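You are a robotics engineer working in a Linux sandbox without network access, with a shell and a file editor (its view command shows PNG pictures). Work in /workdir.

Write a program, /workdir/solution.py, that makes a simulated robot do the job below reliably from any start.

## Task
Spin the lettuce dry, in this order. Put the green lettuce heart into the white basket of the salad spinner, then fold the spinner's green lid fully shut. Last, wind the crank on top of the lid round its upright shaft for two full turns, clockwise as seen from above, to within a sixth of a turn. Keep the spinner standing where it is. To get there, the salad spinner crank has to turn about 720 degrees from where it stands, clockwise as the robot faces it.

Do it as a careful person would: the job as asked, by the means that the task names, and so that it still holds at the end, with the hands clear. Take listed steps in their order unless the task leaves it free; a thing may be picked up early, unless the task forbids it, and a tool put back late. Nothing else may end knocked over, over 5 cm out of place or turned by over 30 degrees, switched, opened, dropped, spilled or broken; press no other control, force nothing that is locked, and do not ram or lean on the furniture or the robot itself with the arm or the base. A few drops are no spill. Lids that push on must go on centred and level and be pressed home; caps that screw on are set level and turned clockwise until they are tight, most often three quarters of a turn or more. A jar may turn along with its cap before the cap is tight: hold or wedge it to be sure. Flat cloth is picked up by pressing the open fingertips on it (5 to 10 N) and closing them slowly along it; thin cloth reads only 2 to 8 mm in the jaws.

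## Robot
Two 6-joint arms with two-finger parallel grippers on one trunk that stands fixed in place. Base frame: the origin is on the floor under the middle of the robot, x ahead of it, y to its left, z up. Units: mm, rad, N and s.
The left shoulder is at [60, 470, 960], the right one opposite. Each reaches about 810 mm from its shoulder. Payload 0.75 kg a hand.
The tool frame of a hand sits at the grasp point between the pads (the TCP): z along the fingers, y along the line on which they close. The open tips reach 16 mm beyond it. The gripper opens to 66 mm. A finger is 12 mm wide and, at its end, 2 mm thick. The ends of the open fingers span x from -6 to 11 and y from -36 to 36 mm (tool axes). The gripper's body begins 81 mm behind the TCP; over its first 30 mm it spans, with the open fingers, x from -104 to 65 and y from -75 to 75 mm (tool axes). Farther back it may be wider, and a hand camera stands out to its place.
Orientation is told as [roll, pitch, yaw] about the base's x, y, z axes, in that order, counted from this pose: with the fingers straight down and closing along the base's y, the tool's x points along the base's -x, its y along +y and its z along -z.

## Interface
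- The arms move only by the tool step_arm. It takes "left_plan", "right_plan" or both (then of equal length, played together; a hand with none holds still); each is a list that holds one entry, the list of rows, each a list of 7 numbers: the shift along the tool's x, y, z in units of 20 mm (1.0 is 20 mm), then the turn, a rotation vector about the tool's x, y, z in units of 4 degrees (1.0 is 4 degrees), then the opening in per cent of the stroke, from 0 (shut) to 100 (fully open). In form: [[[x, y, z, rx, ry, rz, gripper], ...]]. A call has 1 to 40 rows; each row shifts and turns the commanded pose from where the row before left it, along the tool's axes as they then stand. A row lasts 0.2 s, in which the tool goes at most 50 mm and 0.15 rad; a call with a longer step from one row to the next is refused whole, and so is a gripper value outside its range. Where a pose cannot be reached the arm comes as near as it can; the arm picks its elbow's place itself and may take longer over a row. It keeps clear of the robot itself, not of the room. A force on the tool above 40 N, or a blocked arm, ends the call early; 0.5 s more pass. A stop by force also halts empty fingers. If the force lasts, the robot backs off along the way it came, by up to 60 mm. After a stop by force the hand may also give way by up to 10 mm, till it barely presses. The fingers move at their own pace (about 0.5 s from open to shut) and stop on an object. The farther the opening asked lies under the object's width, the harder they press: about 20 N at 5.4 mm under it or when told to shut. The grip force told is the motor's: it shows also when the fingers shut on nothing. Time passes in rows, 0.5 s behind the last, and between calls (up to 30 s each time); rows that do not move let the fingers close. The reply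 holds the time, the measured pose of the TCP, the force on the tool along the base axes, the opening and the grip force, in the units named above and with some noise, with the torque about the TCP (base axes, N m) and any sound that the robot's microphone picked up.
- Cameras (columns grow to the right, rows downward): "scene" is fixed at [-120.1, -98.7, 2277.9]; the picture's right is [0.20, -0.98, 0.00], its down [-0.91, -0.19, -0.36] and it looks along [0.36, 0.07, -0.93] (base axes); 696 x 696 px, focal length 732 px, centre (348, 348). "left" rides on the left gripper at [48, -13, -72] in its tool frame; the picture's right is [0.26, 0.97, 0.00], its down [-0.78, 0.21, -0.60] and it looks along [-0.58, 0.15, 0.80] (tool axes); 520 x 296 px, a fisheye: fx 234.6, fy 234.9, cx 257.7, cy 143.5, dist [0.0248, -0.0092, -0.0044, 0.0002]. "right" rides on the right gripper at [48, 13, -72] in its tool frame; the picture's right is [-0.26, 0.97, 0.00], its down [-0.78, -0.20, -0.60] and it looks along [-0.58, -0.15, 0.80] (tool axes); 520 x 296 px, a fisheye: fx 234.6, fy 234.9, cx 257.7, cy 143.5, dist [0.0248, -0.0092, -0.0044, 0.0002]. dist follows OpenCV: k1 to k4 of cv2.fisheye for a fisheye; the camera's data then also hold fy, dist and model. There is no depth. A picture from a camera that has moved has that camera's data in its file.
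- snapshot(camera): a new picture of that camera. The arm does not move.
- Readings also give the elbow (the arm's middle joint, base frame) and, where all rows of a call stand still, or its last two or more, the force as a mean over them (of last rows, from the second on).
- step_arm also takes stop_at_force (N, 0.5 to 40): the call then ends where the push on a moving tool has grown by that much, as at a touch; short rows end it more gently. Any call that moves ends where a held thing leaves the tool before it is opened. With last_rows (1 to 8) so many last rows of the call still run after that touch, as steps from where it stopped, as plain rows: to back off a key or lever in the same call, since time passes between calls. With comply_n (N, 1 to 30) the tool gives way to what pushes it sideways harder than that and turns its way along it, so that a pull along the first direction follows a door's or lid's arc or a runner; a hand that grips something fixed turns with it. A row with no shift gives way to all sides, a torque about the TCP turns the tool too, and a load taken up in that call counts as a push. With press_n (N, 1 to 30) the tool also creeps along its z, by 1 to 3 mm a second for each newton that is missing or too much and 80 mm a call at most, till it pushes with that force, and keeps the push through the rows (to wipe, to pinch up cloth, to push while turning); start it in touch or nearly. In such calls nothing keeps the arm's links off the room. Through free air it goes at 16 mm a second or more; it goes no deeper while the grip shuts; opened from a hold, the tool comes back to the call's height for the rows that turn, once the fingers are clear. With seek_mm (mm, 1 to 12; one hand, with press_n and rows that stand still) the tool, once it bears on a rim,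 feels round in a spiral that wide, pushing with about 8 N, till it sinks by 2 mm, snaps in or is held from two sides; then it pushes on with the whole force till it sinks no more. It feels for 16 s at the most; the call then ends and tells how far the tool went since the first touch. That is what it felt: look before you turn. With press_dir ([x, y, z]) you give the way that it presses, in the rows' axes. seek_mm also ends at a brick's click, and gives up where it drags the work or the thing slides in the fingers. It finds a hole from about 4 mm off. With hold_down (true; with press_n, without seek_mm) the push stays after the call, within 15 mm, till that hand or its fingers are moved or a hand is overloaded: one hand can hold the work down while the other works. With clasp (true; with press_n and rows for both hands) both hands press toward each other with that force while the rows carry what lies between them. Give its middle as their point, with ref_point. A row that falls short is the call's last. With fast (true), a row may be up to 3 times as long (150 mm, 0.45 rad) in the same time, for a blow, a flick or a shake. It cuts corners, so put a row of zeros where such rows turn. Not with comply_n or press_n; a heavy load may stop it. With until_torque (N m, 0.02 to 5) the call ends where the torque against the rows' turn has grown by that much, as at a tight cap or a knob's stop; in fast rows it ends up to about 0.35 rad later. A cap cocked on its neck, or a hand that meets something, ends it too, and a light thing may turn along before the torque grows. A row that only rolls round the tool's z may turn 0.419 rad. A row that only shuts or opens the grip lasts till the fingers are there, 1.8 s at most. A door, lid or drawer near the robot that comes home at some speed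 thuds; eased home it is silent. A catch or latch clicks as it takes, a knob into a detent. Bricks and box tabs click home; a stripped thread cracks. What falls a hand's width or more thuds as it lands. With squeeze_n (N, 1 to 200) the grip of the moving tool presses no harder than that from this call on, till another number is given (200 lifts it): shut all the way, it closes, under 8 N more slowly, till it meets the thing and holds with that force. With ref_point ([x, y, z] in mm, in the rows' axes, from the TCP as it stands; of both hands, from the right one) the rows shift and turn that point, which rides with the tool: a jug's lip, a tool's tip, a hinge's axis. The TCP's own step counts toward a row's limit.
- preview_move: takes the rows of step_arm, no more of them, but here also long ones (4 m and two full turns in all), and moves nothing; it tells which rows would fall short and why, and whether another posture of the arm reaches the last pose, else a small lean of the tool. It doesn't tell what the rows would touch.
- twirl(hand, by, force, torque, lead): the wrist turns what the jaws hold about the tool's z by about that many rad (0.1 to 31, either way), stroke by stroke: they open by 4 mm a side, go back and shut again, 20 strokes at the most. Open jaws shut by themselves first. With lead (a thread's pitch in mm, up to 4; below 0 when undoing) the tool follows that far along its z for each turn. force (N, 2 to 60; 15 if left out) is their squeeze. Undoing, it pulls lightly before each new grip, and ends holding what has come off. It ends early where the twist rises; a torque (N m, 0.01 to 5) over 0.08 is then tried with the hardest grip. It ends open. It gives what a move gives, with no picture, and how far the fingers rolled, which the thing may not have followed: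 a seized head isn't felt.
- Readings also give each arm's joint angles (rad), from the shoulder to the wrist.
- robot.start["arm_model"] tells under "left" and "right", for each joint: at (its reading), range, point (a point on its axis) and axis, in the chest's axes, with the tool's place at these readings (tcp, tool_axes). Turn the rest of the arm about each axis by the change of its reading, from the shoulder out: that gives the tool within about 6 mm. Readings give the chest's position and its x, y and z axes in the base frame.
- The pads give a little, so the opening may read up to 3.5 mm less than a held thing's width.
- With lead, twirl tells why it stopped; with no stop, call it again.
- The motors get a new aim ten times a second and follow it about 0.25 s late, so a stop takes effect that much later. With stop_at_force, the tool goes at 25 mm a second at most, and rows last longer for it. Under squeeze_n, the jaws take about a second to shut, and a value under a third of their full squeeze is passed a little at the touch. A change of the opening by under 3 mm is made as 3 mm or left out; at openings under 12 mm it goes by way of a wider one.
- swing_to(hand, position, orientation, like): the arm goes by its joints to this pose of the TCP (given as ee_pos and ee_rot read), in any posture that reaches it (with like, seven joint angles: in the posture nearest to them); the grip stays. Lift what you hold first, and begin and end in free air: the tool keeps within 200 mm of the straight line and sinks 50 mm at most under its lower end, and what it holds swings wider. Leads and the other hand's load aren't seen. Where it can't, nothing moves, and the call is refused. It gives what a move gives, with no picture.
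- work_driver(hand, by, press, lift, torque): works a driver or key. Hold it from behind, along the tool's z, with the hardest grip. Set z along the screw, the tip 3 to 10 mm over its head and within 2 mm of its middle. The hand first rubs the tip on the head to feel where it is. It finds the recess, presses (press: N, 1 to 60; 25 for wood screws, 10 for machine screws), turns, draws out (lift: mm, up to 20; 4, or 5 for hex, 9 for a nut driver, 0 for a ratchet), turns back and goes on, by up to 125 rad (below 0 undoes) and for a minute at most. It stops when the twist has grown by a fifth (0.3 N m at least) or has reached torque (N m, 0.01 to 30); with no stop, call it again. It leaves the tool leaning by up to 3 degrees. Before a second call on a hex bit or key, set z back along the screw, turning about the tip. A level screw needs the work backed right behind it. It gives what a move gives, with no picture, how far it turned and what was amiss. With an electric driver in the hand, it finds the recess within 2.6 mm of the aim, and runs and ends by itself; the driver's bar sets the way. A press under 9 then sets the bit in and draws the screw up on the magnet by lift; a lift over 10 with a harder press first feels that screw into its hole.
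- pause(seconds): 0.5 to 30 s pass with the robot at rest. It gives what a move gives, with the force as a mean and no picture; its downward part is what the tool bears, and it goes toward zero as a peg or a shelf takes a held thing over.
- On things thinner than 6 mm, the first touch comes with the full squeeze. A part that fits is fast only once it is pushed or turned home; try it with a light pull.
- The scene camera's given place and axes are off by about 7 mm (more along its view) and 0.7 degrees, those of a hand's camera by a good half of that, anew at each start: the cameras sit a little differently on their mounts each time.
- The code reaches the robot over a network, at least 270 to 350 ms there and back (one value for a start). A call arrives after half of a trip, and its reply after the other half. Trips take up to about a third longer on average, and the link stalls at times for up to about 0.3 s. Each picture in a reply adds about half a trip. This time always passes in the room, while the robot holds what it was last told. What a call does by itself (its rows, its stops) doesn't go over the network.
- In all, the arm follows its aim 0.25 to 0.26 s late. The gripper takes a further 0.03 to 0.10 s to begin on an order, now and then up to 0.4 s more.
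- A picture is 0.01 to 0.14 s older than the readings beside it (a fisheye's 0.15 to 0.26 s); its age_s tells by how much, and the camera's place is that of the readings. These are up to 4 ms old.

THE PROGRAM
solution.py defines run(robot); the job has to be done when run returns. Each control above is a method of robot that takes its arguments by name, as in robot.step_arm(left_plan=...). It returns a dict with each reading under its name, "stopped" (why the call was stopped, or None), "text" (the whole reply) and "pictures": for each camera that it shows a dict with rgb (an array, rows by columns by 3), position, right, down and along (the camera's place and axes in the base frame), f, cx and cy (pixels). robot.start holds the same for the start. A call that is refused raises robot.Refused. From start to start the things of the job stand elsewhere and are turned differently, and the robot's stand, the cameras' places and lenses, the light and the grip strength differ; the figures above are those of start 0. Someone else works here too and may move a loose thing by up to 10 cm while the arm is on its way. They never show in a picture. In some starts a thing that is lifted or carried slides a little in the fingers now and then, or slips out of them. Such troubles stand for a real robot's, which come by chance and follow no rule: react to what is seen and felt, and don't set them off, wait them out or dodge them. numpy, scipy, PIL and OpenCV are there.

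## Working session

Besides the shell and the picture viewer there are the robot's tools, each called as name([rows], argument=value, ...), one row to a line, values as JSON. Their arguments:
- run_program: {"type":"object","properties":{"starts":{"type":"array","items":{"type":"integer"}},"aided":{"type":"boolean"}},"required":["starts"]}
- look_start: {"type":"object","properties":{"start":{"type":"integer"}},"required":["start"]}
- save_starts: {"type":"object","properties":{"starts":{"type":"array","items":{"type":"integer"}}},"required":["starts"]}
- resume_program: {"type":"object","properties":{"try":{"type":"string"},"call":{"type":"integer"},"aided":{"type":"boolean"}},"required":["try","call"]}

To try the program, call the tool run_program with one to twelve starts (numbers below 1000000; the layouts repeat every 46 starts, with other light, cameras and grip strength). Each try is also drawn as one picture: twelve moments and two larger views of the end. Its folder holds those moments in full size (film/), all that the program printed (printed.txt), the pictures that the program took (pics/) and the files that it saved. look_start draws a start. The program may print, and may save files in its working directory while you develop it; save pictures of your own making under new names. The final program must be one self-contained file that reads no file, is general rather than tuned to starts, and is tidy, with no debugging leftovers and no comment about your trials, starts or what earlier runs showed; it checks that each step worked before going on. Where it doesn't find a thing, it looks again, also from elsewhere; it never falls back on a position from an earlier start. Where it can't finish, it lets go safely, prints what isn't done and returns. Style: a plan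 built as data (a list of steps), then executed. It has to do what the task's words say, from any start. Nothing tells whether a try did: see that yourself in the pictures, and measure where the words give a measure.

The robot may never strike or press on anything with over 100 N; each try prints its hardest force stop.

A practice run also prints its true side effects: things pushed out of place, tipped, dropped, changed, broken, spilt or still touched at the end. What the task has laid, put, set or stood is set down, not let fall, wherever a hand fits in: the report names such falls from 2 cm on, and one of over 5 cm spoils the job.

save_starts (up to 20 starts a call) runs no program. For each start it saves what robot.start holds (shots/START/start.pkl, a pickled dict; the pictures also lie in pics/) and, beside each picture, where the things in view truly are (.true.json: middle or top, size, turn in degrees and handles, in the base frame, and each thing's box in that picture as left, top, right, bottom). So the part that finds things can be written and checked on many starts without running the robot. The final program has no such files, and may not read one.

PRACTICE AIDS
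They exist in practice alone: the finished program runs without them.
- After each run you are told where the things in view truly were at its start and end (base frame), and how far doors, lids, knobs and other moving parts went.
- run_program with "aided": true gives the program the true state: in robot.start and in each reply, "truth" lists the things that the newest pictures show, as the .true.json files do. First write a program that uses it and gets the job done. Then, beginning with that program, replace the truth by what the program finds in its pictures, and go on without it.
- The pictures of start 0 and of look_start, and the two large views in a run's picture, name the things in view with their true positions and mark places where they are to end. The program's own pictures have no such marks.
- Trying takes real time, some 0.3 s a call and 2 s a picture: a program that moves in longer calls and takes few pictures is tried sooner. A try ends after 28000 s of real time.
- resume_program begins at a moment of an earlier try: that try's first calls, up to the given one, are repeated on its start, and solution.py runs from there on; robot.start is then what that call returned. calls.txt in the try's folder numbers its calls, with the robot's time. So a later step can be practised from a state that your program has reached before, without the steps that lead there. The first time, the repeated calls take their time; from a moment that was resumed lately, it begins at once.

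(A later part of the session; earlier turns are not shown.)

```bash
cd /workdir && wc -l src/*.py && cat src/a_geometry.py src/b_vision.py
```

```text
  218 src/a_geometry.py
  309 src/b_vision.py
  207 src/c_arm.py
  217 src/d_choose.py
  417 src/e_job.py
 1368 total
"""Put the lettuce into the salad spinner, fold the lid shut and wind the crank two turns.

The scene camera finds the things, the hand cameras refine their places just before each grip, and
every hand pose is chosen by searching for reach and clearance. Units: mm, rad, N; base frame.
"""
import copy
from collections import namedtuple
from dataclasses import dataclass, replace

import cv2
import numpy as np
from scipy import ndimage
from scipy.spatial.transform import Rotation

# The salad spinner. Its own frame has the origin under the bowl's middle and +y toward the hinge.
TABLE_Z = 750.0
BOWL_R, BOWL_FOOT_R, BOWL_TOP = 114.0, 101.0, 862.0
RING_R, RING_Z = 100.0, 853.0
FLOOR_R, FLOOR_Z = 76.0, 760.0
HINGE_Y, HINGE_Z = 125.0, 874.0
LID_OPEN = np.radians(95)
# Parts of the lid, from its middle: x along the hinge, y toward the hinge, z out of the top face.
LID_R, LID_UNDER, LID_TOP = 115.0, -14.0, -3.0
BAR_Y, BAR_Z, BAR_HALF, BAR_R = -139.0, -8.5, 25.0, 5.0
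CRANK_R, KNOB_R, KNOB_FOOT, KNOB_WAIST, KNOB_TOP = 50.0, 12.0, 30.0, 52.0, 69.0
LETTUCE_Z, LETTUCE_HALF, LETTUCE_R = 768.0, 38.0, 18.0

# The robot.
UPPER_ARM, FOREARM, HAND, STROKE = 305.9, 300.0, 200.0, 66.0
PLATE_FRONT, PLATE_TOP = 182.0, 835.0
JOINT_LOW = np.array([-2.0, -1.2, 0.30, -2.8, 0.25, -2.9])
JOINT_HIGH = np.array([2.0, 1.40, 2.70, 2.8, 2.10, 2.9])
STRETCHED = 0.9
FINGERS_DOWN = np.diag([-1.0, 1.0, -1.0])
UP = np.array([0.0, 0.0, 1.0])


class Trouble(Exception):
    """A step did not work out."""


# ---------------------------------------------------------------- geometry

def turn(axis, angle):
    """Rotation matrices about axis 0, 1 or 2 for an array of angles."""
    angle = np.asarray(angle, float)
    i, j = (axis + 1) % 3, (axis + 2) % 3
    m = np.zeros(angle.shape + (3, 3))
    m[..., axis, axis] = 1
    m[..., i, i] = m[..., j, j] = np.cos(angle)
    m[..., j, i] = np.sin(angle)
    m[..., i, j] = -m[..., j, i]
    return m


def from_rotvec(v):
    return Rotation.from_rotvec(v).as_matrix()


def to_rotvec(m):
    return Rotation.from_matrix(m).as_rotvec()


def rotated(m, v):
    return (m @ np.asarray(v, float)[..., None])[..., 0]


def length(v):
    return np.linalg.norm(v, axis=-1)


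def unit(v):
    return v / (length(v)[..., None] + 1e-12)


def wrapped(angle):
    return (angle + np.pi) % (2 * np.pi) - np.pi


def xyz(x, y, z):
    return np.stack(np.broadcast_arrays(x, y, z), -1).astype(float)


def circle(radius, z, angles):
    return xyz(radius * np.cos(angles), radius * np.sin(angles), z)


def grid(*axes):
    """All combinations of the values, as one flat array for each axis."""
    return [a.ravel() for a in np.meshgrid(*axes, indexing="ij")]


def leaning(toward, tilt, yaw):
    """Tool axes turned by yaw, then with the fingers leant from straight down toward a bearing."""
    return turn(2, toward) @ turn(1, -tilt) @ turn(2, yaw - toward) @ FINGERS_DOWN


def corner_distance(a, b):
    """Signed distance to the quadrant in which a and b are both negative."""
    return np.hypot(np.maximum(a, 0), np.maximum(b, 0)) + np.minimum(np.maximum(a, b), 0)


def rod_distance(points, a, b):
    a, d = np.asarray(a, float), np.subtract(b, a)
    along = np.clip((points - a) @ d / (d @ d), 0, 1)
    return length(points - a - along[..., None] * d)


@dataclass(frozen=True)
class Spinner:
    """Where the spinner stands, how far its lid is open and which way the crank points on the lid."""
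    at: np.ndarray
    yaw: float
    lid: float = LID_OPEN
    crank: float = 0.0

    def body_points(self, local):
        return local @ turn(2, self.yaw).T + self.at

    def lid_frame(self):
        axes = turn(2, self.yaw) @ turn(0, -self.lid)
        return self.body_points(xyz(0, HINGE_Y, HINGE_Z)) - HINGE_Y * axes[:, 1], axes

    def lid_points(self, local):
        origin, axes = self.lid_frame()
        return local @ axes.T + origin

    def bar(self):
        return self.lid_points(xyz(0, BAR_Y, BAR_Z))

    def knob(self, height=KNOB_WAIST):
        return self.lid_points(circle(CRANK_R, height, self.crank))

    def distance(self, points, skip=()):
        """Signed distance from the points to the spinner, without the parts named in skip."""
        own = points - self.at
        r, z = np.hypot(own[..., 0], own[..., 1]), own[..., 2]
        d = corner_distance(np.abs(r - 105) - 10, z - BOWL_TOP)
        origin, axes = self.lid_frame()
        own = (points - origin) @ axes
        r, z = np.hypot(own[..., 0], own[..., 1]), own[..., 2]
        half = (LID_TOP - LID_UNDER) / 2
        d = np.minimum(d, corner_distance(r - LID_R, np.abs(z - LID_UNDER - half) - half))
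        if "handle" not in skip:
            loop = rod_distance(own, (-BAR_HALF, BAR_Y + 5, BAR_Z), (BAR_HALF, BAR_Y + 5, BAR_Z))
            d = np.minimum(d, loop - 2 * BAR_R)
        if "crank" not in skip:
            foot, top = (circle(CRANK_R, h, self.crank) for h in (KNOB_FOOT, KNOB_TOP - 8))
            d = np.minimum(d, rod_distance(own, foot, top) - KNOB_R)
            d = np.minimum(d, rod_distance(own, (0, 0, 20), foot - 8 * UP) - 9)
        return d


# ---------------------------------------------------------------- the arm's kinematics and shape

def arm_frames(shoulder, q):
    """Elbow, wrist, TCP and tool axes for joint angles (base, shoulder, elbow, three of the wrist)."""
    upper = turn(2, q[..., 0]) @ turn(1, q[..., 1])
    fore = upper @ turn(1, q[..., 2])
    axes = fore @ turn(2, q[..., 3]) @ turn(1, q[..., 4]) @ turn(2, q[..., 5])
    elbow = shoulder + UPPER_ARM * upper[..., 2]
    wrist = elbow + FOREARM * fore[..., 2]
    return elbow, wrist, wrist + HAND * axes[..., 2], axes


def arm_joints(shoulder, tcp, axes):
    """Joint angles for tool poses, elbow up. Out of reach gives a straight elbow."""
    w = tcp - HAND * axes[..., 2] - shoulder
    out = np.hypot(w[..., 0], w[..., 1])
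    base = np.arctan2(w[..., 1], w[..., 0])
    cosine = (length(w) ** 2 - UPPER_ARM ** 2 - FOREARM ** 2) / (2 * UPPER_ARM * FOREARM)
    elbow = np.arccos(np.clip(cosine, -1, 1))
    lift = np.arctan2(out, w[..., 2]) - np.arctan2(FOREARM * np.sin(elbow), UPPER_ARM + FOREARM * np.cos(elbow))
    m = np.swapaxes(turn(2, base) @ turn(1, lift + elbow), -1, -2) @ axes
    return np.stack([base, lift, elbow, np.arctan2(m[..., 1, 2], m[..., 0, 2]),
                     np.arccos(np.clip(m[..., 2, 2], -1, 1)), np.arctan2(m[..., 2, 1], -m[..., 2, 0])], -1)


def joint_slack(q):
    return np.minimum(q - JOINT_LOW, JOINT_HIGH - q).min(-1)


def gripper_balls(camera_y):
    """The gripper's rail, motor, cameras and wrist as balls (x, y, z, radius) in its tool frame."""
    rail = [(x, y, -81, 17) for x in (-25, -2) for y in (-60, -30, 0, 30, 60)]
    return np.array(rail + [(-15, 0, -112, 32), (-55, 0, -120, 18), (-90, 0, -112, 32), (48, camera_y, -76, 18),
                            (26, camera_y, -80, 12), (0, 0, -150, 33), (0, 0, -176, 33)], float)


def finger_balls(gap, tips=True):
    finger = [(-12, 15, -42, 13), (13, 15, -42, 13), (-10, 15, -60, 13), (8, 15, -60, 13)]
    if tips:
        finger += [(2, 1, 12, 4), (2, 4, 1, 7), (-3, 8, -12, 8), (6, 8, -12, 8), (-7, 12, -26, 10), (9, 12, -26, 10)]
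    return np.array([(x, side * (gap / 2 + y), z, r) for side in (-1, 1) for x, y, z, r in finger], float)


def arm_balls(shoulder, q, hand):
    """Middles and radii of balls that cover the arm and the given hand."""
    elbow, wrist, tcp, axes = arm_frames(shoulder, q)
    along = np.linspace(0, 1, 9)[:, None]
    middles = [tcp[..., None, :] + hand[:, :3] @ np.swapaxes(axes, -1, -2),
               wrist[..., None, :] + along * (elbow - wrist)[..., None, :],
               elbow[..., None, :] + along[1:5] * (shoulder - elbow)[..., None, :]]
    radii = np.r_[hand[:, 3], 40, 44, 42, 36, 32, 32, 32, 38, 46, 42, 38, 38, 38]
    return np.concatenate(middles, -2), radii


def clearance(shoulder, q, hand, spinner, skip=(), balls=()):
    """Least distance from the arm to the table, the base plate, the spinner and the given balls."""
    middles, radii = arm_balls(shoulder, q, hand)
    d = corner_distance(middles[..., 0] - PLATE_FRONT, middles[..., 2] - PLATE_TOP) - 8
    if "table" not in skip:
        d = np.minimum(d, middles[..., 2] - TABLE_Z)
    if spinner is not None:
        d = np.minimum(d, spinner.distance(middles, skip))
    for ball in balls:
        d = np.minimum(d, length(middles - ball[:3]) - ball[3])
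    return (d - radii).min(-1)
from a_geometry import *  # BUILD-DROP


# ---------------------------------------------------------------- seeing

class View:
    """One picture with its camera. A hand's view also knows its TCP and the fingers that block it."""

    def __init__(self, picture, tcp=None, fingers=np.zeros((0, 4))):
        self.position = np.array(picture["position"], float)
        self.axes = np.array([picture["right"], picture["down"], picture["along"]], float).T
        self.focal = np.array([picture["f"], picture.get("fy", picture["f"])], float)
        self.middle = np.array([picture["cx"], picture["cy"]], float)
        self.fisheye = picture.get("dist")
        self.tcp, self.fingers = tcp, fingers
        rgb = cv2.GaussianBlur(np.asarray(picture["rgb"], np.float32), (0, 0), 0.7)
        r, g, b = np.moveaxis(rgb, -1, 0)
        self.size = np.array(g.shape[::-1])
        self.green = np.clip(np.minimum(3 * (g - r), g - b) / (g + 25) * 4 - 0.15, 0, 1)
        self.wood = np.clip(np.minimum(3 * (r - g), r - b) / (r + 25) * 4 - 0.15, 0, 1) - self.green
        pale = np.sqrt(rgb.min(-1))
        self.white = pale / np.percentile(pale, 99)

    def turned(self, rotvec):
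        """The same picture with the hand turned about its TCP."""
        if self.tcp is None:
            return self
        view, tilt = copy.copy(self), from_rotvec(rotvec)
        view.position, view.axes = self.tcp + tilt @ (self.position - self.tcp), tilt @ self.axes
        view.fingers = np.c_[self.tcp + (self.fingers[:, :3] - self.tcp) @ tilt.T, self.fingers[:, 3]]
        return view

    def bent(self, angle):
        return 1 + sum(k * angle ** (2 * i + 2) for i, k in enumerate(self.fisheye))

    def pixels(self, points):
        own = (points - self.position) @ self.axes
        if self.fisheye is None:
            return own[..., :2] / np.maximum(own[..., 2:], 1) * self.focal + self.middle
        side = length(own[..., :2]) + 1e-9
        angle = np.minimum(np.arctan2(side, own[..., 2]), 1.5)
        return own[..., :2] * (angle * self.bent(angle) / side)[..., None] * self.focal + self.middle

    def rays(self, pixels):
        flat = (pixels - self.middle) / self.focal
        if self.fisheye is None:
            return unit(xyz(flat[..., 0], flat[..., 1], 1) @ self.axes.T)
        angle = radius = length(flat)
        for _ in range(5):
            angle = radius / self.bent(angle)
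        flat = unit(flat) * np.sin(angle)[..., None]
        return xyz(flat[..., 0], flat[..., 1], np.cos(angle)) @ self.axes.T

    def on_level(self, pixels, z):
        rays = self.rays(pixels)
        return self.position + rays * (z - self.position[2]) / np.minimum(rays[..., 2:], -1e-3)

    def shows(self, pixels):
        """Which pixels lie inside the picture and beside the camera's own fingers."""
        free = np.all((pixels > 2) & (pixels < self.size - 3), -1)
        if self.fisheye is not None:
            free &= length(pixels - self.middle) < 0.49 * self.size[0]
            rays = self.rays(pixels)
            for ball in self.fingers:
                free &= length(np.cross(rays, ball[:3] - self.position)) > ball[3] + 2
        return free

    def sample(self, channel, pixels):
        return ndimage.map_coordinates(channel, np.moveaxis(pixels[..., ::-1], -1, 0), order=1, mode="nearest")

    def lid_in_line(self, spinner, points, margin=0.0, before=False):
        """Which lines of sight to the points meet the lid's disc (with before: on their way there)."""
        origin, axes = spinner.lid_frame()
        eye, way = (self.position - origin) @ axes, (points - self.position) @ axes
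        met = np.zeros(points.shape[:-1], bool)
        for height in np.linspace(LID_UNDER - margin, LID_TOP + margin, 5):
            share = (height - eye[2]) / np.where(np.abs(way[..., 2]) < 1e-6, 1e-6, way[..., 2])
            inside = length(eye[:2] + share[..., None] * way[..., :2]) < LID_R + margin
            met |= inside & (share > 0) & ((share < 1) | (not before))
        return met


# Points of an outline, the way along it, the way out of the part, and what marks it in a picture.
Outline = namedtuple("Outline", "points along out channel ridge on_lid")


def drum_outline(eye, radii, heights, count):
    """Silhouette of an upright drum seen from eye: its points, the way along it and the way out."""
    angles = np.arange(count) * 2 * np.pi / count
    out = circle(1, 0, angles)
    slant = unit(out + UP * (radii[0] - radii[1]) / (heights[1] - heights[0]))
    faces_eye = np.sum(slant * (eye - circle(radii[1], heights[1], angles)), -1) > 0
    upper = faces_eye != (eye[2] > np.mean(heights))
    points = circle(np.where(upper, radii[1], radii[0]), np.where(upper, heights[1], heights[0]), angles)
    return points, np.cross(UP, out), slant + np.where(upper, 1, -1)[:, None] * UP


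def bowl_outlines(view, spinner):
    """The bowl's silhouette, the basket's white ring and the edge of its floor."""
    eye = (view.position - spinner.at) @ turn(2, spinner.yaw)
    angles = np.arange(48) * np.pi / 24
    out = circle(1, 0, angles)
    floor = circle(FLOOR_R, FLOOR_Z, angles)
    at_rim = floor + (eye - floor) * (RING_Z - FLOOR_Z) / (eye[2] - FLOOR_Z)
    seen = length(at_rim[:, :2]) < RING_R - 8
    parts = [(drum_outline(eye, (BOWL_FOOT_R, BOWL_R), (TABLE_Z, BOWL_TOP), 48), False),
             ((circle(RING_R, RING_Z, angles), np.cross(UP, out), out), True),
             ((floor[seen], np.cross(UP, out[seen]), out[seen]), False)]
    axes = turn(2, spinner.yaw)
    return [Outline(spinner.body_points(p), a @ axes.T, o @ axes.T, "white", ridge, False) for (p, a, o), ridge in parts]


def lid_outlines(view, spinner):
    """The silhouettes of the lid's disc and of its handle."""
    origin, axes = spinner.lid_frame()
    eye = (view.position - origin) @ axes
    points, along, out = drum_outline(eye, (LID_R, LID_R), (LID_UNDER, LID_TOP), 90)
    clear = np.abs(points[:, 0]) > 24
    disc = Outline(spinner.lid_points(points[clear]), along[clear] @ axes.T, out[clear] @ axes.T, "green", False, True)
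    legs = xyz(np.repeat([-BAR_HALF, BAR_HALF], 3), BAR_Y + np.tile([8, 12, 16], 2), BAR_Z)
    middles = np.tile(np.r_[xyz(np.linspace(-17, 17, 8), BAR_Y, BAR_Z), legs], (2, 1))
    along = np.tile(np.repeat(np.eye(3)[:2], [8, 6], 0), (2, 1))
    out = unit(np.cross(along, eye - middles)) * np.repeat([1, -1], 14)[:, None]
    clear = ~view.lid_in_line(spinner, spinner.lid_points(middles + (BAR_R + 2) * out), 1.0)
    points, along, out = (middles + BAR_R * out)[clear], along[clear], out[clear]
    return [disc, Outline(spinner.lid_points(points), along @ axes.T, out @ axes.T, "green", False, True)]


def across(view, outline):
    """Unit vectors across an outline and across the line of sight, pointing out of the part."""
    way = unit(np.cross(outline.along, outline.points - view.position))
    return way * np.sign(np.sum(way * outline.out, -1))[:, None]


def contrast(view, outline, shifts, width):
    """For each shift of the outline, by how much its inside outshines its outside."""
    if not len(outline.points):
        return np.zeros(len(shifts))
    points, step = outline.points + shifts[:, None], width * across(view, outline)
    channel = getattr(view, outline.channel)
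    inner, outer = view.pixels(points - step), view.pixels(points + step)
    seen = np.all((outer > 0) & (outer < view.size), -1)
    return np.mean((view.sample(channel, inner) - view.sample(channel, outer)) * seen, -1)


def edge_matches(view, spinner, outline, reach):
    """Look across an outline for its edge: points, pixels found, pixel normals, and how many were in view."""
    pixels = view.pixels(outline.points)
    way = unit(view.pixels(outline.points + outline.along) - pixels)
    normal = way[:, ::-1] * [1, -1]
    scale = np.sum(normal * (view.pixels(outline.points + across(view, outline)) - pixels), -1)
    normal *= np.sign(scale)[:, None]
    seen = view.shows(pixels)
    if not outline.on_lid:
        seen &= ~view.lid_in_line(spinner, outline.points, 4.0, before=True)
    offsets = np.arange(-reach, reach + 0.1, 0.5)
    line = pixels[:, None] + offsets[:, None] * normal[:, None]
    step = (np.maximum(np.abs(scale) * 5, 2) if outline.ridge else np.full(len(scale), 1.5))[:, None, None] * normal[:, None]
    channel = getattr(view, outline.channel)
    inner, outer = view.sample(channel, line - step), view.sample(channel, line + step)
    answer = view.sample(channel, line) - (inner + outer + np.abs(inner - outer) / 2) / 2 if outline.ridge else inner - outer
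    best = np.argmax(answer * np.exp(-0.5 * (offsets / reach) ** 2), 1)
    rows = np.arange(len(best))
    found = line[rows, best]
    good = seen & view.shows(found) & (answer[rows, best] > (0.2 if outline.on_lid else 0.04))
    return outline.points[good], found[good], normal[good], seen.sum()


Fit = namedtuple("Fit", "spinner view lid_share bowl_share count")
# How far a fit may shift the spinner (x, y, z), turn it, and turn the camera.
SCENE_SLACK = np.r_[50, 50, 10, 0.3, [1e-4] * 3]
SURVEY_SLACK = np.r_[25, 25, 5, 0.03, [0.07] * 3]
CLOSE_SLACK = np.r_[5, 5, 3, 0.015, [0.07] * 3]
SHUT_SLACK = np.r_[20, 20, 6, 0.1, 0.05, 0.05, 0.02]


def fit_spinner(first_view, first, slack, reach, tilt=(0, 0, 0)):
    """Move the spinner's model onto its edges in a picture, searching reach pixels round them.

    A hand is read some degrees wrong, so its view may also turn about the TCP; the place found is
    then the one that holds from this hand's fingers.
    """
    def take(state):
        change = state * slack
        return first_view.turned(change[4:]), replace(first, at=first.at + change[:3], yaw=first.yaw + change[3])

    state = np.r_[0, 0, 0, 0, tilt] / slack
    for reach in np.geomspace(reach, 3, 8):
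        view, spinner = take(state)
        outlines = [o for o in lid_outlines(view, spinner) + bowl_outlines(view, spinner) if len(o.points)]
        matches = [edge_matches(view, spinner, o, reach) for o in outlines]
        points, found, normal = (np.concatenate([m[i] for m in matches]) for i in range(3))
        local = (points - spinner.at) @ turn(2, spinner.yaw)

        def misses(state):
            view, spinner = take(state)
            return np.sum((view.pixels(spinner.body_points(local)) - found) * normal, -1)

        for _ in range(4):
            miss = misses(state)
            slope = np.stack([misses(state + 1e-3 * e) - miss for e in np.eye(7)], -1) / 1e-3
            weight = 1 / (1 + (miss / max(1.0, reach / 5)) ** 2) / max(2.0, reach / 2) ** 2
            state = state - np.linalg.solve(slope.T * weight @ slope + np.eye(7), slope.T * weight @ miss + state)
    fitting = np.abs(misses(state)) < 1.5
    on_lid = np.concatenate([np.full(len(m[0]), o.on_lid) for o, m in zip(outlines, matches)])
    shares = [np.sum(fitting & (on_lid == part)) / max(20, sum(m[3] for o, m in zip(outlines, matches) if o.on_lid == part))
              for part in (True, False)]
    view, spinner = take(state)
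    return Fit(spinner, view, *shares, int(fitting.sum()))


def fit_by_hand(view, spinner, slack):
    """The best of several fits that start with the hand turned a little to each side."""
    tilts = [np.zeros(3)] + [view.axes @ way for way in circle(0.06, 0, np.arange(6) * np.pi / 3)]
    return max((fit_spinner(view, spinner, slack, 22, tilt) for tilt in tilts), key=lambda fit: fit.count)


def crank_angle(view, spinner):
    """The crank's angle on the lid at which the wooden knob shows best, and how well it shows."""
    origin, axes = spinner.lid_frame()
    eye = (view.position - origin) @ axes
    shifts = xyz(*grid(np.arange(-9, 10, 1.5), [-2, 0, 2]), 0)
    finds = []
    for angle in np.arange(54) * np.pi / 27:
        foot, moves = circle(CRANK_R, 0, angle), shifts @ turn(2, angle).T
        if view.lid_in_line(spinner, spinner.lid_points(foot + KNOB_TOP * UP), before=True):
            continue
        points, along, out = drum_outline(eye - foot, (KNOB_R - 2, KNOB_R), (KNOB_FOOT, KNOB_TOP), 24)
        outline = Outline(spinner.lid_points(points + foot), along @ axes.T, out @ axes.T, "wood", False, True)
        score = np.mean([contrast(view, outline, moves @ axes.T, width) for width in (1.5, 3, 6)], 0)
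        x, y, _ = foot + moves[np.argmax(score)]
        finds.append((np.arctan2(y, x), score.max()))
    return max(finds, key=lambda find: find[1], default=(0.0, 0.0))


def search_spinner(view, lid):
    """Search the whole table top for the spinner: the bowl's circle first, then the lid round it."""
    xs, ys = np.arange(220, 780, 8.0), np.arange(-440, 440, 8.0)
    probe = Spinner(xyz(450, 0, 0), 0.0, lid)
    places = xyz(*grid(xs, ys), 0)
    if lid > 0:
        rim, _, floor = bowl_outlines(view, probe)
        score = 2 * contrast(view, rim, places - probe.at, 8) + contrast(view, floor, places - probe.at, 8)
    else:
        score = contrast(view, lid_outlines(view, probe)[0], places - probe.at, 8)
    score = score.reshape(len(xs), len(ys))
    peaks = np.flatnonzero(score == ndimage.maximum_filter(score, 7))
    shifts = xyz(*grid([-8, 0, 8], [-8, 0, 8]), 0)
    guesses = []
    for peak in peaks[np.argsort(-score.ravel()[peaks])[:4]]:
        for yaw in np.arange(0, 2 * np.pi, 0.07):
            guess = Spinner(places[peak], yaw, lid)
            disc, handle = (contrast(view, o, shifts, 5) for o in lid_outlines(view, guess))
            guesses.append((score.ravel()[peak] + np.max(disc + 0.3 * handle), guess))
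    return max(guesses, key=lambda g: g[0])[1]


Leafy = namedtuple("Leafy", "middle heading size ray whole")


def green_things(view, spinner, level):
    """Green patches other than the lid, as they would lie at a level: middle, heading and size."""
    labels, count = ndimage.label(ndimage.binary_opening(view.green > 0.4))
    things = []
    for label in range(1, count + 1):
        pixels = np.argwhere(labels == label)[:, ::-1].astype(float)
        if len(pixels) < 25:
            continue
        points = view.on_level(pixels, level)
        whole = view.shows(pixels).mean() > 0.98
        if spinner is not None:
            margin = 16.0 if view.tcp is not None else 7.0
            hinge = spinner.body_points(xyz(0, HINGE_Y - 5, HINGE_Z - 12))
            rays = view.rays(pixels)
            mine = view.lid_in_line(spinner, points, margin)
            for part in (hinge, spinner.bar()):
                mine |= length(np.cross(rays, part - view.position)) < 28 + margin
            whole &= not mine.any()
            pixels, points = pixels[~mine], points[~mine]
        if len(pixels) < 25:
            continue
        ray = unit(view.rays(pixels).mean(0))
        middle = view.on_level(view.pixels(view.position + ray), level)
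        spread, ways = np.linalg.eigh(np.cov(points[:, :2].T))
        things.append(Leafy(middle, np.arctan2(ways[1, 1], ways[0, 1]), 4 * np.sqrt(np.abs(spread[::-1])), ray, whole))
    return things


def spot_lettuce(view, spinner, level=LETTUCE_Z, near=None, within=np.inf):
    """The green patch that is most like the lettuce in size, or None."""
    def misfit(thing):
        return length(np.log(thing.size / [70, 42])) + (0 if near is None else length(thing.middle - near) / 300)

    things = [t for t in green_things(view, spinner, level)
              if 25 < t.size[0] < 130 and 10 < t.size[1] < 85 and 100 < t.middle[0] < 900 and abs(t.middle[1]) < 700
              and (near is None or length(t.middle - near) < within)]
    return min(things, key=misfit, default=None)


def held_middle(view, spinner, expected):
    """Where the lettuce in the other hand is: the point on its line of sight nearest to the expected one."""
    far = length(expected - view.position)
    things = green_things(view, None, expected[2] - 1000)
    misses = [length(view.position + far * thing.ray - expected) for thing in things]
    if min(misses, default=np.inf) > 35:
        raise Trouble("the lettuce does not show in the other hand")
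    ray = things[int(np.argmin(misses))].ray
    print("  held", (view.position + ray * (ray @ (expected - view.position)) - expected).round(1))  # DEV
    return view.position + ray * (ray @ (expected - view.position))
```

```bash
cd /workdir && cat src/c_arm.py src/d_choose.py
```

```text
from b_vision import *  # BUILD-DROP


# ---------------------------------------------------------------- moving

class Pose(namedtuple("Pose", "tcp axes")):
    """Place and axes of a tool, or arrays of them."""

    def back(self, by):
        return Pose(self.tcp - by * self.axes[..., 2], self.axes)

    def shifted(self, by):
        return Pose(self.tcp + by, self.axes)

    def pick(self, index):
        return Pose(self.tcp[index], self.axes[index])

    def apart(self, other):
        """How far it is to another pose, a turn counting as the way of a point 100 mm off."""
        return length(other.tcp - self.tcp) + 100 * length(to_rotvec(self.axes.T @ other.axes))

    def toward(self, goal, step):
        """Poses on the straight way to a goal, at most step mm apart."""
        spin = to_rotvec(self.axes.T @ goal.axes)
        count = int(max(length(goal.tcp - self.tcp) / step, length(spin) / 0.08)) + 1
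        return [Pose(self.tcp + (goal.tcp - self.tcp) * s, self.axes @ from_rotvec(spin * s))
                for s in np.arange(1, count + 1) / count]

    def carry(self, balls):
        """Balls that are given in the tool frame, in the base frame."""
        return np.c_[self.tcp + balls[:, :3] @ self.axes.T, balls[:, 3]]


NO_BALLS = np.zeros((0, 4))


class Arm:
    """One arm: its readings, the pose it was last told to take, and what it holds."""

    def __init__(self, robot, side):
        self.robot, self.side = robot, side
        start = robot.start
        self.shoulder = start["chest position"] + np.array(start["arm_model"][side]["point"][1]) @ start["chest axes"]
        self.note(start)
        self.home = self.aim = self.pose
        self.aim_is_known = True
        self.opening = STROKE
        self.heard = ""
        self.trim = np.zeros(3)
        self.load = NO_BALLS
        mount = dict(start["pictures"][side])
        mount["position"] = (mount["position"] - self.pose.tcp) @ self.pose.axes
        mount.update({key: mount[key] @ self.pose.axes for key in ("right", "down", "along")})
        self.eye = View(mount, np.zeros(3), finger_balls(STROKE))

    def note(self, reply):
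        axes = Rotation.from_euler("xyz", reply[self.side + "_ee_rot"]).as_matrix() @ FINGERS_DOWN
        self.pose = Pose(np.array(reply[self.side + "_ee_pos"], float), axes)
        self.gap = reply[self.side + "_finger_gap"]
        self.readings = reply[self.side + "_joint angles"]

    def joints(self, pose):
        return arm_joints(self.shoulder, *pose)

    def shape(self, gap=None, tips=True, load=NO_BALLS):
        """The hand as balls in its tool frame."""
        fingers = finger_balls(self.opening if gap is None else gap, tips)
        return np.r_[gripper_balls(self.eye.position[1]), fingers, load]

    def bulk(self):
        """A few large balls round the arm as it stands, for the other arm to keep clear of."""
        middles, radii = arm_balls(self.shoulder, self.joints(self.pose), np.array([(0, 0, -10, 50), (-15, 0, -95, 108)]))
        return np.c_[middles, radii][[0, 1, 2, 4, 6, 8, 10]]

    def room(self, pose, shape, spinner, skip=(), balls=()):
        """Clearance at each of the poses; minus infinity where the joints don't allow the pose."""
        q = self.joints(pose)
        allowed = joint_slack(q) > 0
        room = np.full(allowed.shape, -np.inf)
        room[allowed] = clearance(self.shoulder, q[allowed], shape, spinner, skip, balls)
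        return room

    def strain(self, pose):
        """A cost that grows from 0 to 1 as a pose nears the joints' limits."""
        return np.clip(1 - joint_slack(self.joints(pose)) / 0.3, 0, 1) ** 2

    def look(self):
        picture = self.robot.snapshot(camera=self.side)["pictures"][self.side]
        return View(picture, self.pose.tcp, self.pose.carry(finger_balls(self.gap)))

    def send(self, poses, options):
        """One call with a row for each pose. Gives why it fell short, or None."""
        rows = []
        for pose in poses:
            pose = pose.shifted(self.trim)
            rows.append(np.r_[(pose.tcp - self.aim.tcp) @ self.aim.axes / 20,
                              to_rotvec(self.aim.axes.T @ pose.axes) / np.radians(4),
                              100 * self.opening / STROKE].tolist())
            self.aim = pose
        try:
            reply = self.robot.step_arm(**{self.side + "_plan": [rows]}, **options)
        except self.robot.Refused as refusal:
            return f"move refused ({refusal})"
        self.note(reply)
        self.heard += str(reply.get("heard") or "")
        return reply["stopped"] or ("out of reach" if "out of reach" in reply["text"] else None)

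    def play(self, poses, **options):
        """Run through the poses, a row each. Raises Trouble where the arm stops or falls short.

        The friction of a stretched arm alone can read as 40 N: from such a stop it goes on, more slowly.
        """
        self.heard, stops = "", 0
        while poses:
            fault = self.send(poses[:40], options)
            if not fault:
                poses = poses[40:]
                continue
            self.aim, self.trim, self.aim_is_known = self.pose, np.zeros(3), False
            stops += 1
            if "force" not in fault or stops > 4 or self.joints(self.pose)[2] > STRETCHED:
                raise Trouble(f"{self.side} arm: {fault}")
            nearest = np.argmin([self.pose.apart(pose) for pose in poses[:40]])
            marks = [self.pose] + poses[nearest:]
            poses = [pose for start, goal in zip(marks, marks[1:]) for pose in start.toward(goal, 12)]

    def target(self):
        return self.aim.shifted(-self.trim)

    def line(self, goal, step=15.0):
        self.play(self.target().toward(goal, step))

    def reach(self, goal, step=15.0):
        """Go straight to a pose, then make up for the sag of the soft joints."""
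        self.line(goal, step)
        miss = goal.tcp - self.pose.tcp
        if length(miss) > 3:
            self.trim = np.clip(self.trim + 0.8 * miss, -25, 25)
            self.play([goal] * 2)

    def grip(self, opening, squeeze=None):
        """Set the opening where the hand stands. Gives the gap that the fingers then have."""
        self.opening = float(np.clip(opening, 0, STROKE))
        self.play([self.target()] * 2, **({} if squeeze is None else {"squeeze_n": squeeze}))
        return self.gap

    def regain_aim(self):
        """After a stop, tell the arm its pose outright, so that rows count from a known pose again."""
        angles = Rotation.from_matrix(self.pose.axes @ FINGERS_DOWN).as_euler("xyz")
        try:
            reply = self.robot.swing_to(hand=self.side, position=self.pose.tcp.tolist(),
                                        orientation=angles.tolist(), like=list(self.readings))
        except self.robot.Refused:
            return
        self.aim, self.trim, self.aim_is_known = self.pose, np.zeros(3), True
        self.note(reply)

    def route(self, goal, spinner, balls):
        """A short joint path to the goal that keeps wide of everything: a curve bent by random search."""
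        first, last = self.joints(self.target()), self.joints(goal)
        shape = self.shape(max(self.gap, self.opening), load=self.load)
        rng = np.random.default_rng(0)

        def curves(bends, count):
            s = np.linspace(0, 1, count)[:, None]
            return first + s * (last - first) + 3 * s * (1 - s) * ((1 - s) * bends[:, :1] + s * bends[:, 1:])

        def judge(bends):
            q = curves(bends, 25)
            room = clearance(self.shoulder, q, shape, spinner, (), balls)
            tcp = arm_frames(self.shoulder, q)[2]
            astray = np.maximum(tcp[..., 0] - 600, 0) + np.maximum(np.abs(tcp[..., 1]) - 340, 0)
            low = np.maximum(np.minimum(870 + 2 * astray, 1100) - tcp[..., 2], 0)
            off_table = np.maximum(300 - tcp[..., 0], 0) * len(self.load)
            beyond = np.maximum(min(0, joint_slack(first)) - joint_slack(q), 0)
            stretch = 1000 * np.maximum(STRETCHED - q[..., 2], 0) ** 2
            cost = (np.mean(np.maximum(60 - room, 0) ** 2 + 3 * np.maximum(25 - room, 0) ** 2 + low + off_table / 2 + stretch, 1)
                    + 3000 * beyond.max(1) + length(np.diff(tcp, axis=1)).sum(1) / 4 + 15 * length(np.diff(q, axis=1)).sum(1))
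            return cost, room

        best = np.zeros((2, 6))
        for spread in (0.8, 0.5, 0.3, 0.2, 0.1, 0.6, 0.3, 0.15):
            bends = best + spread * rng.normal(size=(80, 2, 6)) * rng.random((80, 1, 1)) * [0.7, 1, 1, 1, 1, 1]
            bends[0] = best
            cost, room = judge(bends)
            best, room = bends[np.argmin(cost)], room[np.argmin(cost)]
            if spread == 0.1 and room.min() > 25:
                break
        if room.min() < min(12, room[0] - 4, room[-1] - 4):
            raise Trouble(f"{self.side} arm: no free way")
        return curves(best[None], 400)[0]

    def travel(self, goal, spinner, balls=()):
        """Go to a pose through free air, with a gentle start and end."""
        if not self.aim_is_known:
            self.regain_aim()
        q = self.route(goal, spinner, balls)
        path = Pose(*arm_frames(self.shoulder, q)[2:])
        spin = length(to_rotvec(np.swapaxes(path.axes[:-1], 1, 2) @ path.axes[1:]))
        pace = np.max([length(np.diff(path.tcp, axis=0)) / 36, spin / 0.125, np.abs(np.diff(q, axis=0)).max(1) / 0.16], 0)
        done = np.r_[0, np.cumsum(pace)]
        speeds = np.ones(int(done[-1]) + 3)
        speeds[[0, -1]] = 0.4
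        marks = np.searchsorted(done, np.cumsum(speeds) / speeds.sum() * done[-1]).clip(0, len(q) - 1)
        leave = [self.target()] if self.trim.any() else []
        self.trim = np.zeros(3)
        self.play(leave + [path.pick(mark) for mark in marks[:-1]] + [goal])
from c_arm import *  # BUILD-DROP


# ---------------------------------------------------------------- choosing hand poses

GRIP_DEPTH, PICK_STANDOFF, RELEASE_GAP = 5.0, 100.0, 60.0
TAKE_SHORT, TAKE_STANDOFF = 8.0, 120.0
PINCH_STANDOFF = 75.0
CAGE_Z, LONGEST_STROKE = 46.0, np.radians(250)
# How far the TCP stays short of a part, the opening to come and to go with, and the gap that holds it.
Pinch = namedtuple("Pinch", "short come go least most")
PINCHES = {"handle": Pinch(2.0, 36.0, 22.0, 4.0, 18.0), "crank": Pinch(3.0, 60.0, 50.0, 14.0, 34.0)}
Choice = namedtuple("Choice", "score arm pose detail")


def best_of(choices, what):
    best = max(choices, key=lambda choice: choice.score)
    if not np.isfinite(best.score):
        raise Trouble(f"no arm pose for {what}")
    return best


def search(judge, low, high, count=3000):
    """Seek the numbers between low and high that judge scores best. Gives the score and the numbers."""
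    rng = np.random.default_rng(1)
    low, high = np.array(low, float), np.array(high, float)
    tries = rng.uniform(low, high, (count, len(low)))
    for spread in (0.1, 0.05, 0.025, 0):
        scores = judge(*tries.T)
        order = np.argsort(-scores)[:12]
        score, best = scores[order[0]], tries[order]
        nearby = np.repeat(best, 40, 0) + rng.normal(size=(480, len(low))) * spread * (high - low)
        tries = np.r_[best, nearby.clip(low, high)]
    return score, best[0]


def bearing(arm, point):
    way = point - arm.shoulder
    return np.arctan2(way[..., 1], way[..., 0])


def flipped(value):
    """No turn or half a turn about the fingers, by the sign of a searched number."""
    return turn(2, np.pi * (value > 0))


def choose_view(arm, spinner, points, distance, balls, near=None, from_above=False):
    """A pose from which the hand's camera shows the points, from about the distance."""
    middle = points.mean(0)
    usual = arm.joints(arm.pose if near is None else near)

    def poses(toward, tilt, yaw, left, down, far):
        axes = leaning(bearing(arm, middle) + toward, tilt, bearing(arm, middle) + yaw)
        way = arm.eye.rays(arm.eye.middle + np.stack([left, down], -1))
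        return Pose(middle - rotated(axes, arm.eye.position + way * (far * distance)[..., None]), axes)

    def judge(*numbers):
        pose = poses(*numbers)
        room = arm.room(pose, arm.shape(STROKE, load=arm.load), spinner, (), balls)
        free = room > 35
        shown = np.zeros(len(room))
        local = (points - pose.tcp[free, None]) @ pose.axes[free]
        shown[free] = arm.eye.shows(arm.eye.pixels(local)).mean(-1)
        slant = length(unit(pose.tcp + rotated(pose.axes, arm.eye.position) - middle)[:, :2])
        score = (100 * shown + np.minimum(room, 70) / 3 - 20 * numbers[-1] - 8 * arm.strain(pose)
                 - 4 * length(arm.joints(pose) - usual) - 100 * from_above * slant ** 2)
        return np.where(free, score, -np.inf)

    score, numbers = search(judge, (-1.5, 0, -np.pi, -50, -90, 0.9), (1.5, 1.3, np.pi, 50, 20, 1.6), 1500)
    return Choice(score, arm, poses(*numbers), None)


def choose_pick(arm, spinner, lettuce, balls):
    """A grip across the lettuce, as upright as reach and room allow."""
    def poses(toward, tilt, skew, flip):
        axes = leaning(toward, tilt, lettuce.heading + skew) @ flipped(flip)
        lift = 20 * np.abs(axes[..., 2, 1])
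        return Pose(lettuce.middle - axes[..., 2] * (GRIP_DEPTH + lift)[..., None], axes)

    def judge(toward, tilt, skew, flip):
        pose = poses(toward, tilt, skew, flip)
        shape = arm.shape(STROKE)
        room = np.min([arm.room(pose.back(by), shape, spinner, ("table",), balls) for by in (0, 50, PICK_STANDOFF)], 0)
        room = np.minimum(room, arm.room(pose, arm.shape(STROKE, tips=False), None))
        return (np.minimum(room, 28) - 14 * tilt - 50 * np.abs(pose.axes[:, 2, 1]) - 40 * skew ** 2
                - 10 * arm.strain(pose) - 2 * length(arm.joints(pose) - arm.joints(arm.pose)))

    score, numbers = search(judge, (-np.pi, 0, -0.6, -1), (np.pi, 1.05, 0.6, 1), 6000)
    return Choice(score, arm, poses(*numbers), None)


def choose_set_down(arm, spinner, load, balls):
    """A pose that rests the load on the basket's floor, and the way in. The detail is the pose above and the clearance."""
    def poses(toward, tilt, yaw, x, y, drop, slant):
        axes = leaning(bearing(arm, spinner.at) + toward, tilt, yaw)
        lowest = np.min(axes[..., 2, :] @ load[:, :3].T - load[:, 3], -1)
        middle = rotated(axes, load[:, :3].mean(0))
        tcp = spinner.at + xyz(x - middle[..., 0], y - middle[..., 1], FLOOR_Z + drop - lowest)
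        way = UP * (1 - slant)[..., None] - axes[..., 2] * slant[..., None]
        return Pose(tcp, axes), way / way[..., 2:] * (BOWL_TOP - FLOOR_Z + 35)

    def judge(*numbers):
        pose, way = poses(*numbers)
        shape = arm.shape(RELEASE_GAP, load=load)
        room = np.full(len(way), np.inf)
        for share in (0, 1, 0.15, 0.3, 0.5, 0.75):
            left = room > -20
            room[left] = np.minimum(room[left], arm.room(pose.shifted(way * share).pick(left), shape, spinner, ("table",), balls))
        _, tilt, _, x, y, drop, _ = numbers
        fall = (pose.tcp + rotated(pose.axes, load[:, :3].mean(0)))[:, 2] - spinner.at[2] - FLOOR_Z - LETTUCE_R
        tips = np.min(pose.tcp[:, None, 2] + pose.axes[:, 2, :] @ shape[:-len(load), :3].T - shape[:-len(load), 3], -1)
        return (np.minimum(room, 24) - 0.4 * fall - 0.5 * drop - 3 * tilt - np.hypot(x, y) ** 2 / 400
                - 6 * np.maximum(arm.strain(pose), arm.strain(pose.shifted(way))) - np.maximum(spinner.at[2] + FLOOR_Z + 3 - tips, 0))

    score, numbers = search(judge, (-1.8, 0, -np.pi, -26, -26, 2, 0), (1.8, 1.0, np.pi, 26, 26, 12, 1), 5000)
    pose, way = poses(*numbers)
    room = arm.room(Pose(pose.tcp + way * np.array([[0], [0.25], [0.5]]), pose.axes), arm.shape(RELEASE_GAP), spinner, ("table",))
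    return Choice(score, arm, pose, (pose.shifted(way), room.min()))


def choose_handover(giver, taker, spinner):
    """Poses for both hands: the taker's fingers come along the lettuce, across the giver's fingers."""
    def poses(x, y, z, toward, tilt, yaw, side, pitch, flip):
        middle, axes = xyz(x, y, z), leaning(toward, tilt, yaw)
        facing = axes @ flipped(side) @ turn(1, -np.pi / 2 - pitch) @ turn(2, np.pi / 2) @ flipped(flip)
        return Pose(middle - rotated(axes, giver.load[:, :3].mean(0)), axes), Pose(middle, facing).back(TAKE_SHORT)

    def judge(*numbers):
        give, take = poses(*numbers)
        room = np.full(len(give.tcp), np.inf)
        for arm, pose in ((giver, give), (taker, take), (taker, take.back(TAKE_STANDOFF)), (giver, give.back(70))):
            left = room > 0
            room[left] = np.minimum(room[left], arm.room(pose.pick(left), arm.shape(STROKE), spinner))
        left = room > 0
        ours, theirs = (arm_balls(arm.shoulder, arm.joints(pose.pick(left)), gripper_balls(arm.eye.position[1]))
                        for arm, pose in ((giver, give), (taker, take)))
        apart = length(ours[0][:, :, None] - theirs[0][:, None]) - ours[1][:, None] - theirs[1]
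        room[left] = np.minimum(room[left], 1.5 * apart.min((1, 2), initial=np.inf))
        x, y, z, _, _, _, _, pitch, _ = numbers
        eye = take.back(60).tcp + rotated(take.axes, taker.eye.position)
        behind = eye[:, None] + unit(xyz(x, y, z) - eye)[:, None] * np.arange(160, 600, 40)[:, None]
        lid_behind = np.maximum(LID_R + 70 - length(behind - spinner.lid_frame()[0]).min(1), 0)
        return (np.minimum(room, 50) - (z - TABLE_Z) / 12 - np.abs(400 - x) / 8 - 15 * pitch - lid_behind / 3
                - 12 * (giver.strain(give) + taker.strain(take)) - 3 * length(giver.joints(give) - giver.joints(giver.pose)))

    score, numbers = search(judge, (280, -160, 880, -np.pi, 0, -np.pi, -1, 0.1, -1),
                            (560, 160, 1300, np.pi, 1.7, np.pi, 1, 0.5, 1), 60000)
    return Choice(score, taker, *poses(*numbers)[::-1])


def lid_hold(spinner, part, lid, roll, lean, flip):
    """The pose that pinches the lid's handle or the crank's knob, rolled round it and leant along it."""
    spinner = replace(spinner, lid=lid)
    rolled = turn(0, -np.pi / 2 - roll) if part == "handle" else turn(2, roll) @ FINGERS_DOWN
    axes = spinner.lid_frame()[1] @ rolled @ turn(1, lean) @ flipped(flip)
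    return Pose((spinner.bar() if part == "handle" else spinner.knob()) + 0 * axes[..., 2], axes).back(PINCHES[part].short)


def choose_lid_hold(arm, spinner, part, balls):
    """A hold that lasts from the open to the shut lid. The detail gives the pose for a spinner and angle."""
    def pose_at(spinner, lid, roll, more_roll, lean, more_lean, flip):
        done = 1 - lid / LID_OPEN
        return lid_hold(spinner, part, lid, roll + more_roll * done, lean + more_lean * done, flip)

    def judge(*numbers):
        roll, more_roll, lean, more_lean, _ = numbers = np.array(numbers)
        steepest = np.maximum(np.abs(lean), np.abs(lean + more_lean))
        score = -6 * np.abs(more_roll) - 10 * np.abs(more_lean) - 8 * steepest ** 2
        allowed = steepest < 0.95
        if part == "handle":
            in_loop = np.maximum(roll, roll + more_roll)
            allowed &= in_loop < np.radians(106)
            score -= (10 * np.maximum(in_loop - 1.3, 0) + 6 * steepest * np.maximum(np.sin(in_loop), 0)
                      + 10 * np.maximum(np.abs(roll) - 0.6, 0))
        room, strain = np.where(allowed, np.inf, -np.inf), np.zeros(len(roll))
        stages = [(lid, 0, 24) for lid in np.linspace(0, LID_OPEN, 9)[[0, 8, 4, 2, 6, 1, 3, 5, 7]]]
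        for lid, back, gap in stages + [(LID_OPEN, 0, 50), (LID_OPEN, PINCH_STANDOFF, 50), (0, 55, 24)]:
            left = room > -10
            pose = pose_at(spinner, lid, *numbers[:, left]).back(back)
            here = arm.room(pose, arm.shape(gap, tips=False), replace(spinner, lid=lid), (part,), balls)
            room[left], strain[left] = np.minimum(room[left], here), np.maximum(strain[left], arm.strain(pose))
        return score + 1.5 * np.minimum(room, 22) - 5 * strain

    rolls = ((-1.2, -0.3), (1.85, 2.0)) if part == "handle" else ((-np.pi, -0.5), (np.pi, 0.5))
    score, numbers = search(judge, (*rolls[0], -0.95, -0.6, -1), (*rolls[1], 0.95, 0.6, 1), 6000)
    return Choice(score, arm, pose_at(spinner, LID_OPEN, *numbers), (part, lambda *now: pose_at(*now, *numbers)))


def knob_cage(arm, spinner, turned, flip, lead=0.0):
    """For turns of the crank, poses with a finger before and one behind the knob, as upright as reach allows."""
    crank = spinner.crank + turned
    tcp = spinner.lid_points(circle(CRANK_R, CAGE_Z, crank) + circle(lead, 0, crank + np.pi / 2))
    toward, tilts = bearing(arm, tcp), np.linspace(0, 0.85, 86)
    strain = arm.strain(Pose(tcp[:, None], leaning(toward[:, None], tilts, toward[:, None])))
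    tilt = tilts[np.argmin(tilts + 1.5 * strain, 1)]
    return Pose(tcp, leaning(toward, tilt, spinner.yaw + crank) @ flipped(flip))


def choose_stroke(arm, spinner, by, balls):
    """The longest part of a turn of the crank that the wrist can roll along with. The detail is the turn and the flip."""
    turned = np.linspace(0, np.clip(by, -LONGEST_STROKE, LONGEST_STROKE), 50)
    choices = []
    for flip in (-1, 1):
        poses = knob_cage(arm, spinner, turned, flip, np.sign(by) * np.minimum(np.arange(50), 18))
        free = arm.room(poses, arm.shape(STROKE, tips=False), spinner, ("crank",), balls) > 0
        count = np.argmin(np.r_[free, False])
        score = abs(turned[count - 1]) if count > 1 else -np.inf
        choices.append(Choice(score, arm, poses.pick(0), (turned[count - 1], flip)))
    return max(choices, key=lambda choice: choice.score)


def choose_winder(arm, spinner):
    """How well an arm reaches all round the crank."""
    poses = knob_cage(arm, spinner, np.arange(24) * np.pi / 12, 1)
    tilt, toward = np.arccos(np.clip(-poses.axes[:, 2, 2], -1, 1)), bearing(arm, poses.tcp)
    strain = arm.strain(Pose(poses.tcp, leaning(toward, tilt, toward)))
    return Choice(-np.max(tilt + strain) if strain.max() < 1 else -np.inf, arm, None, None)
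```

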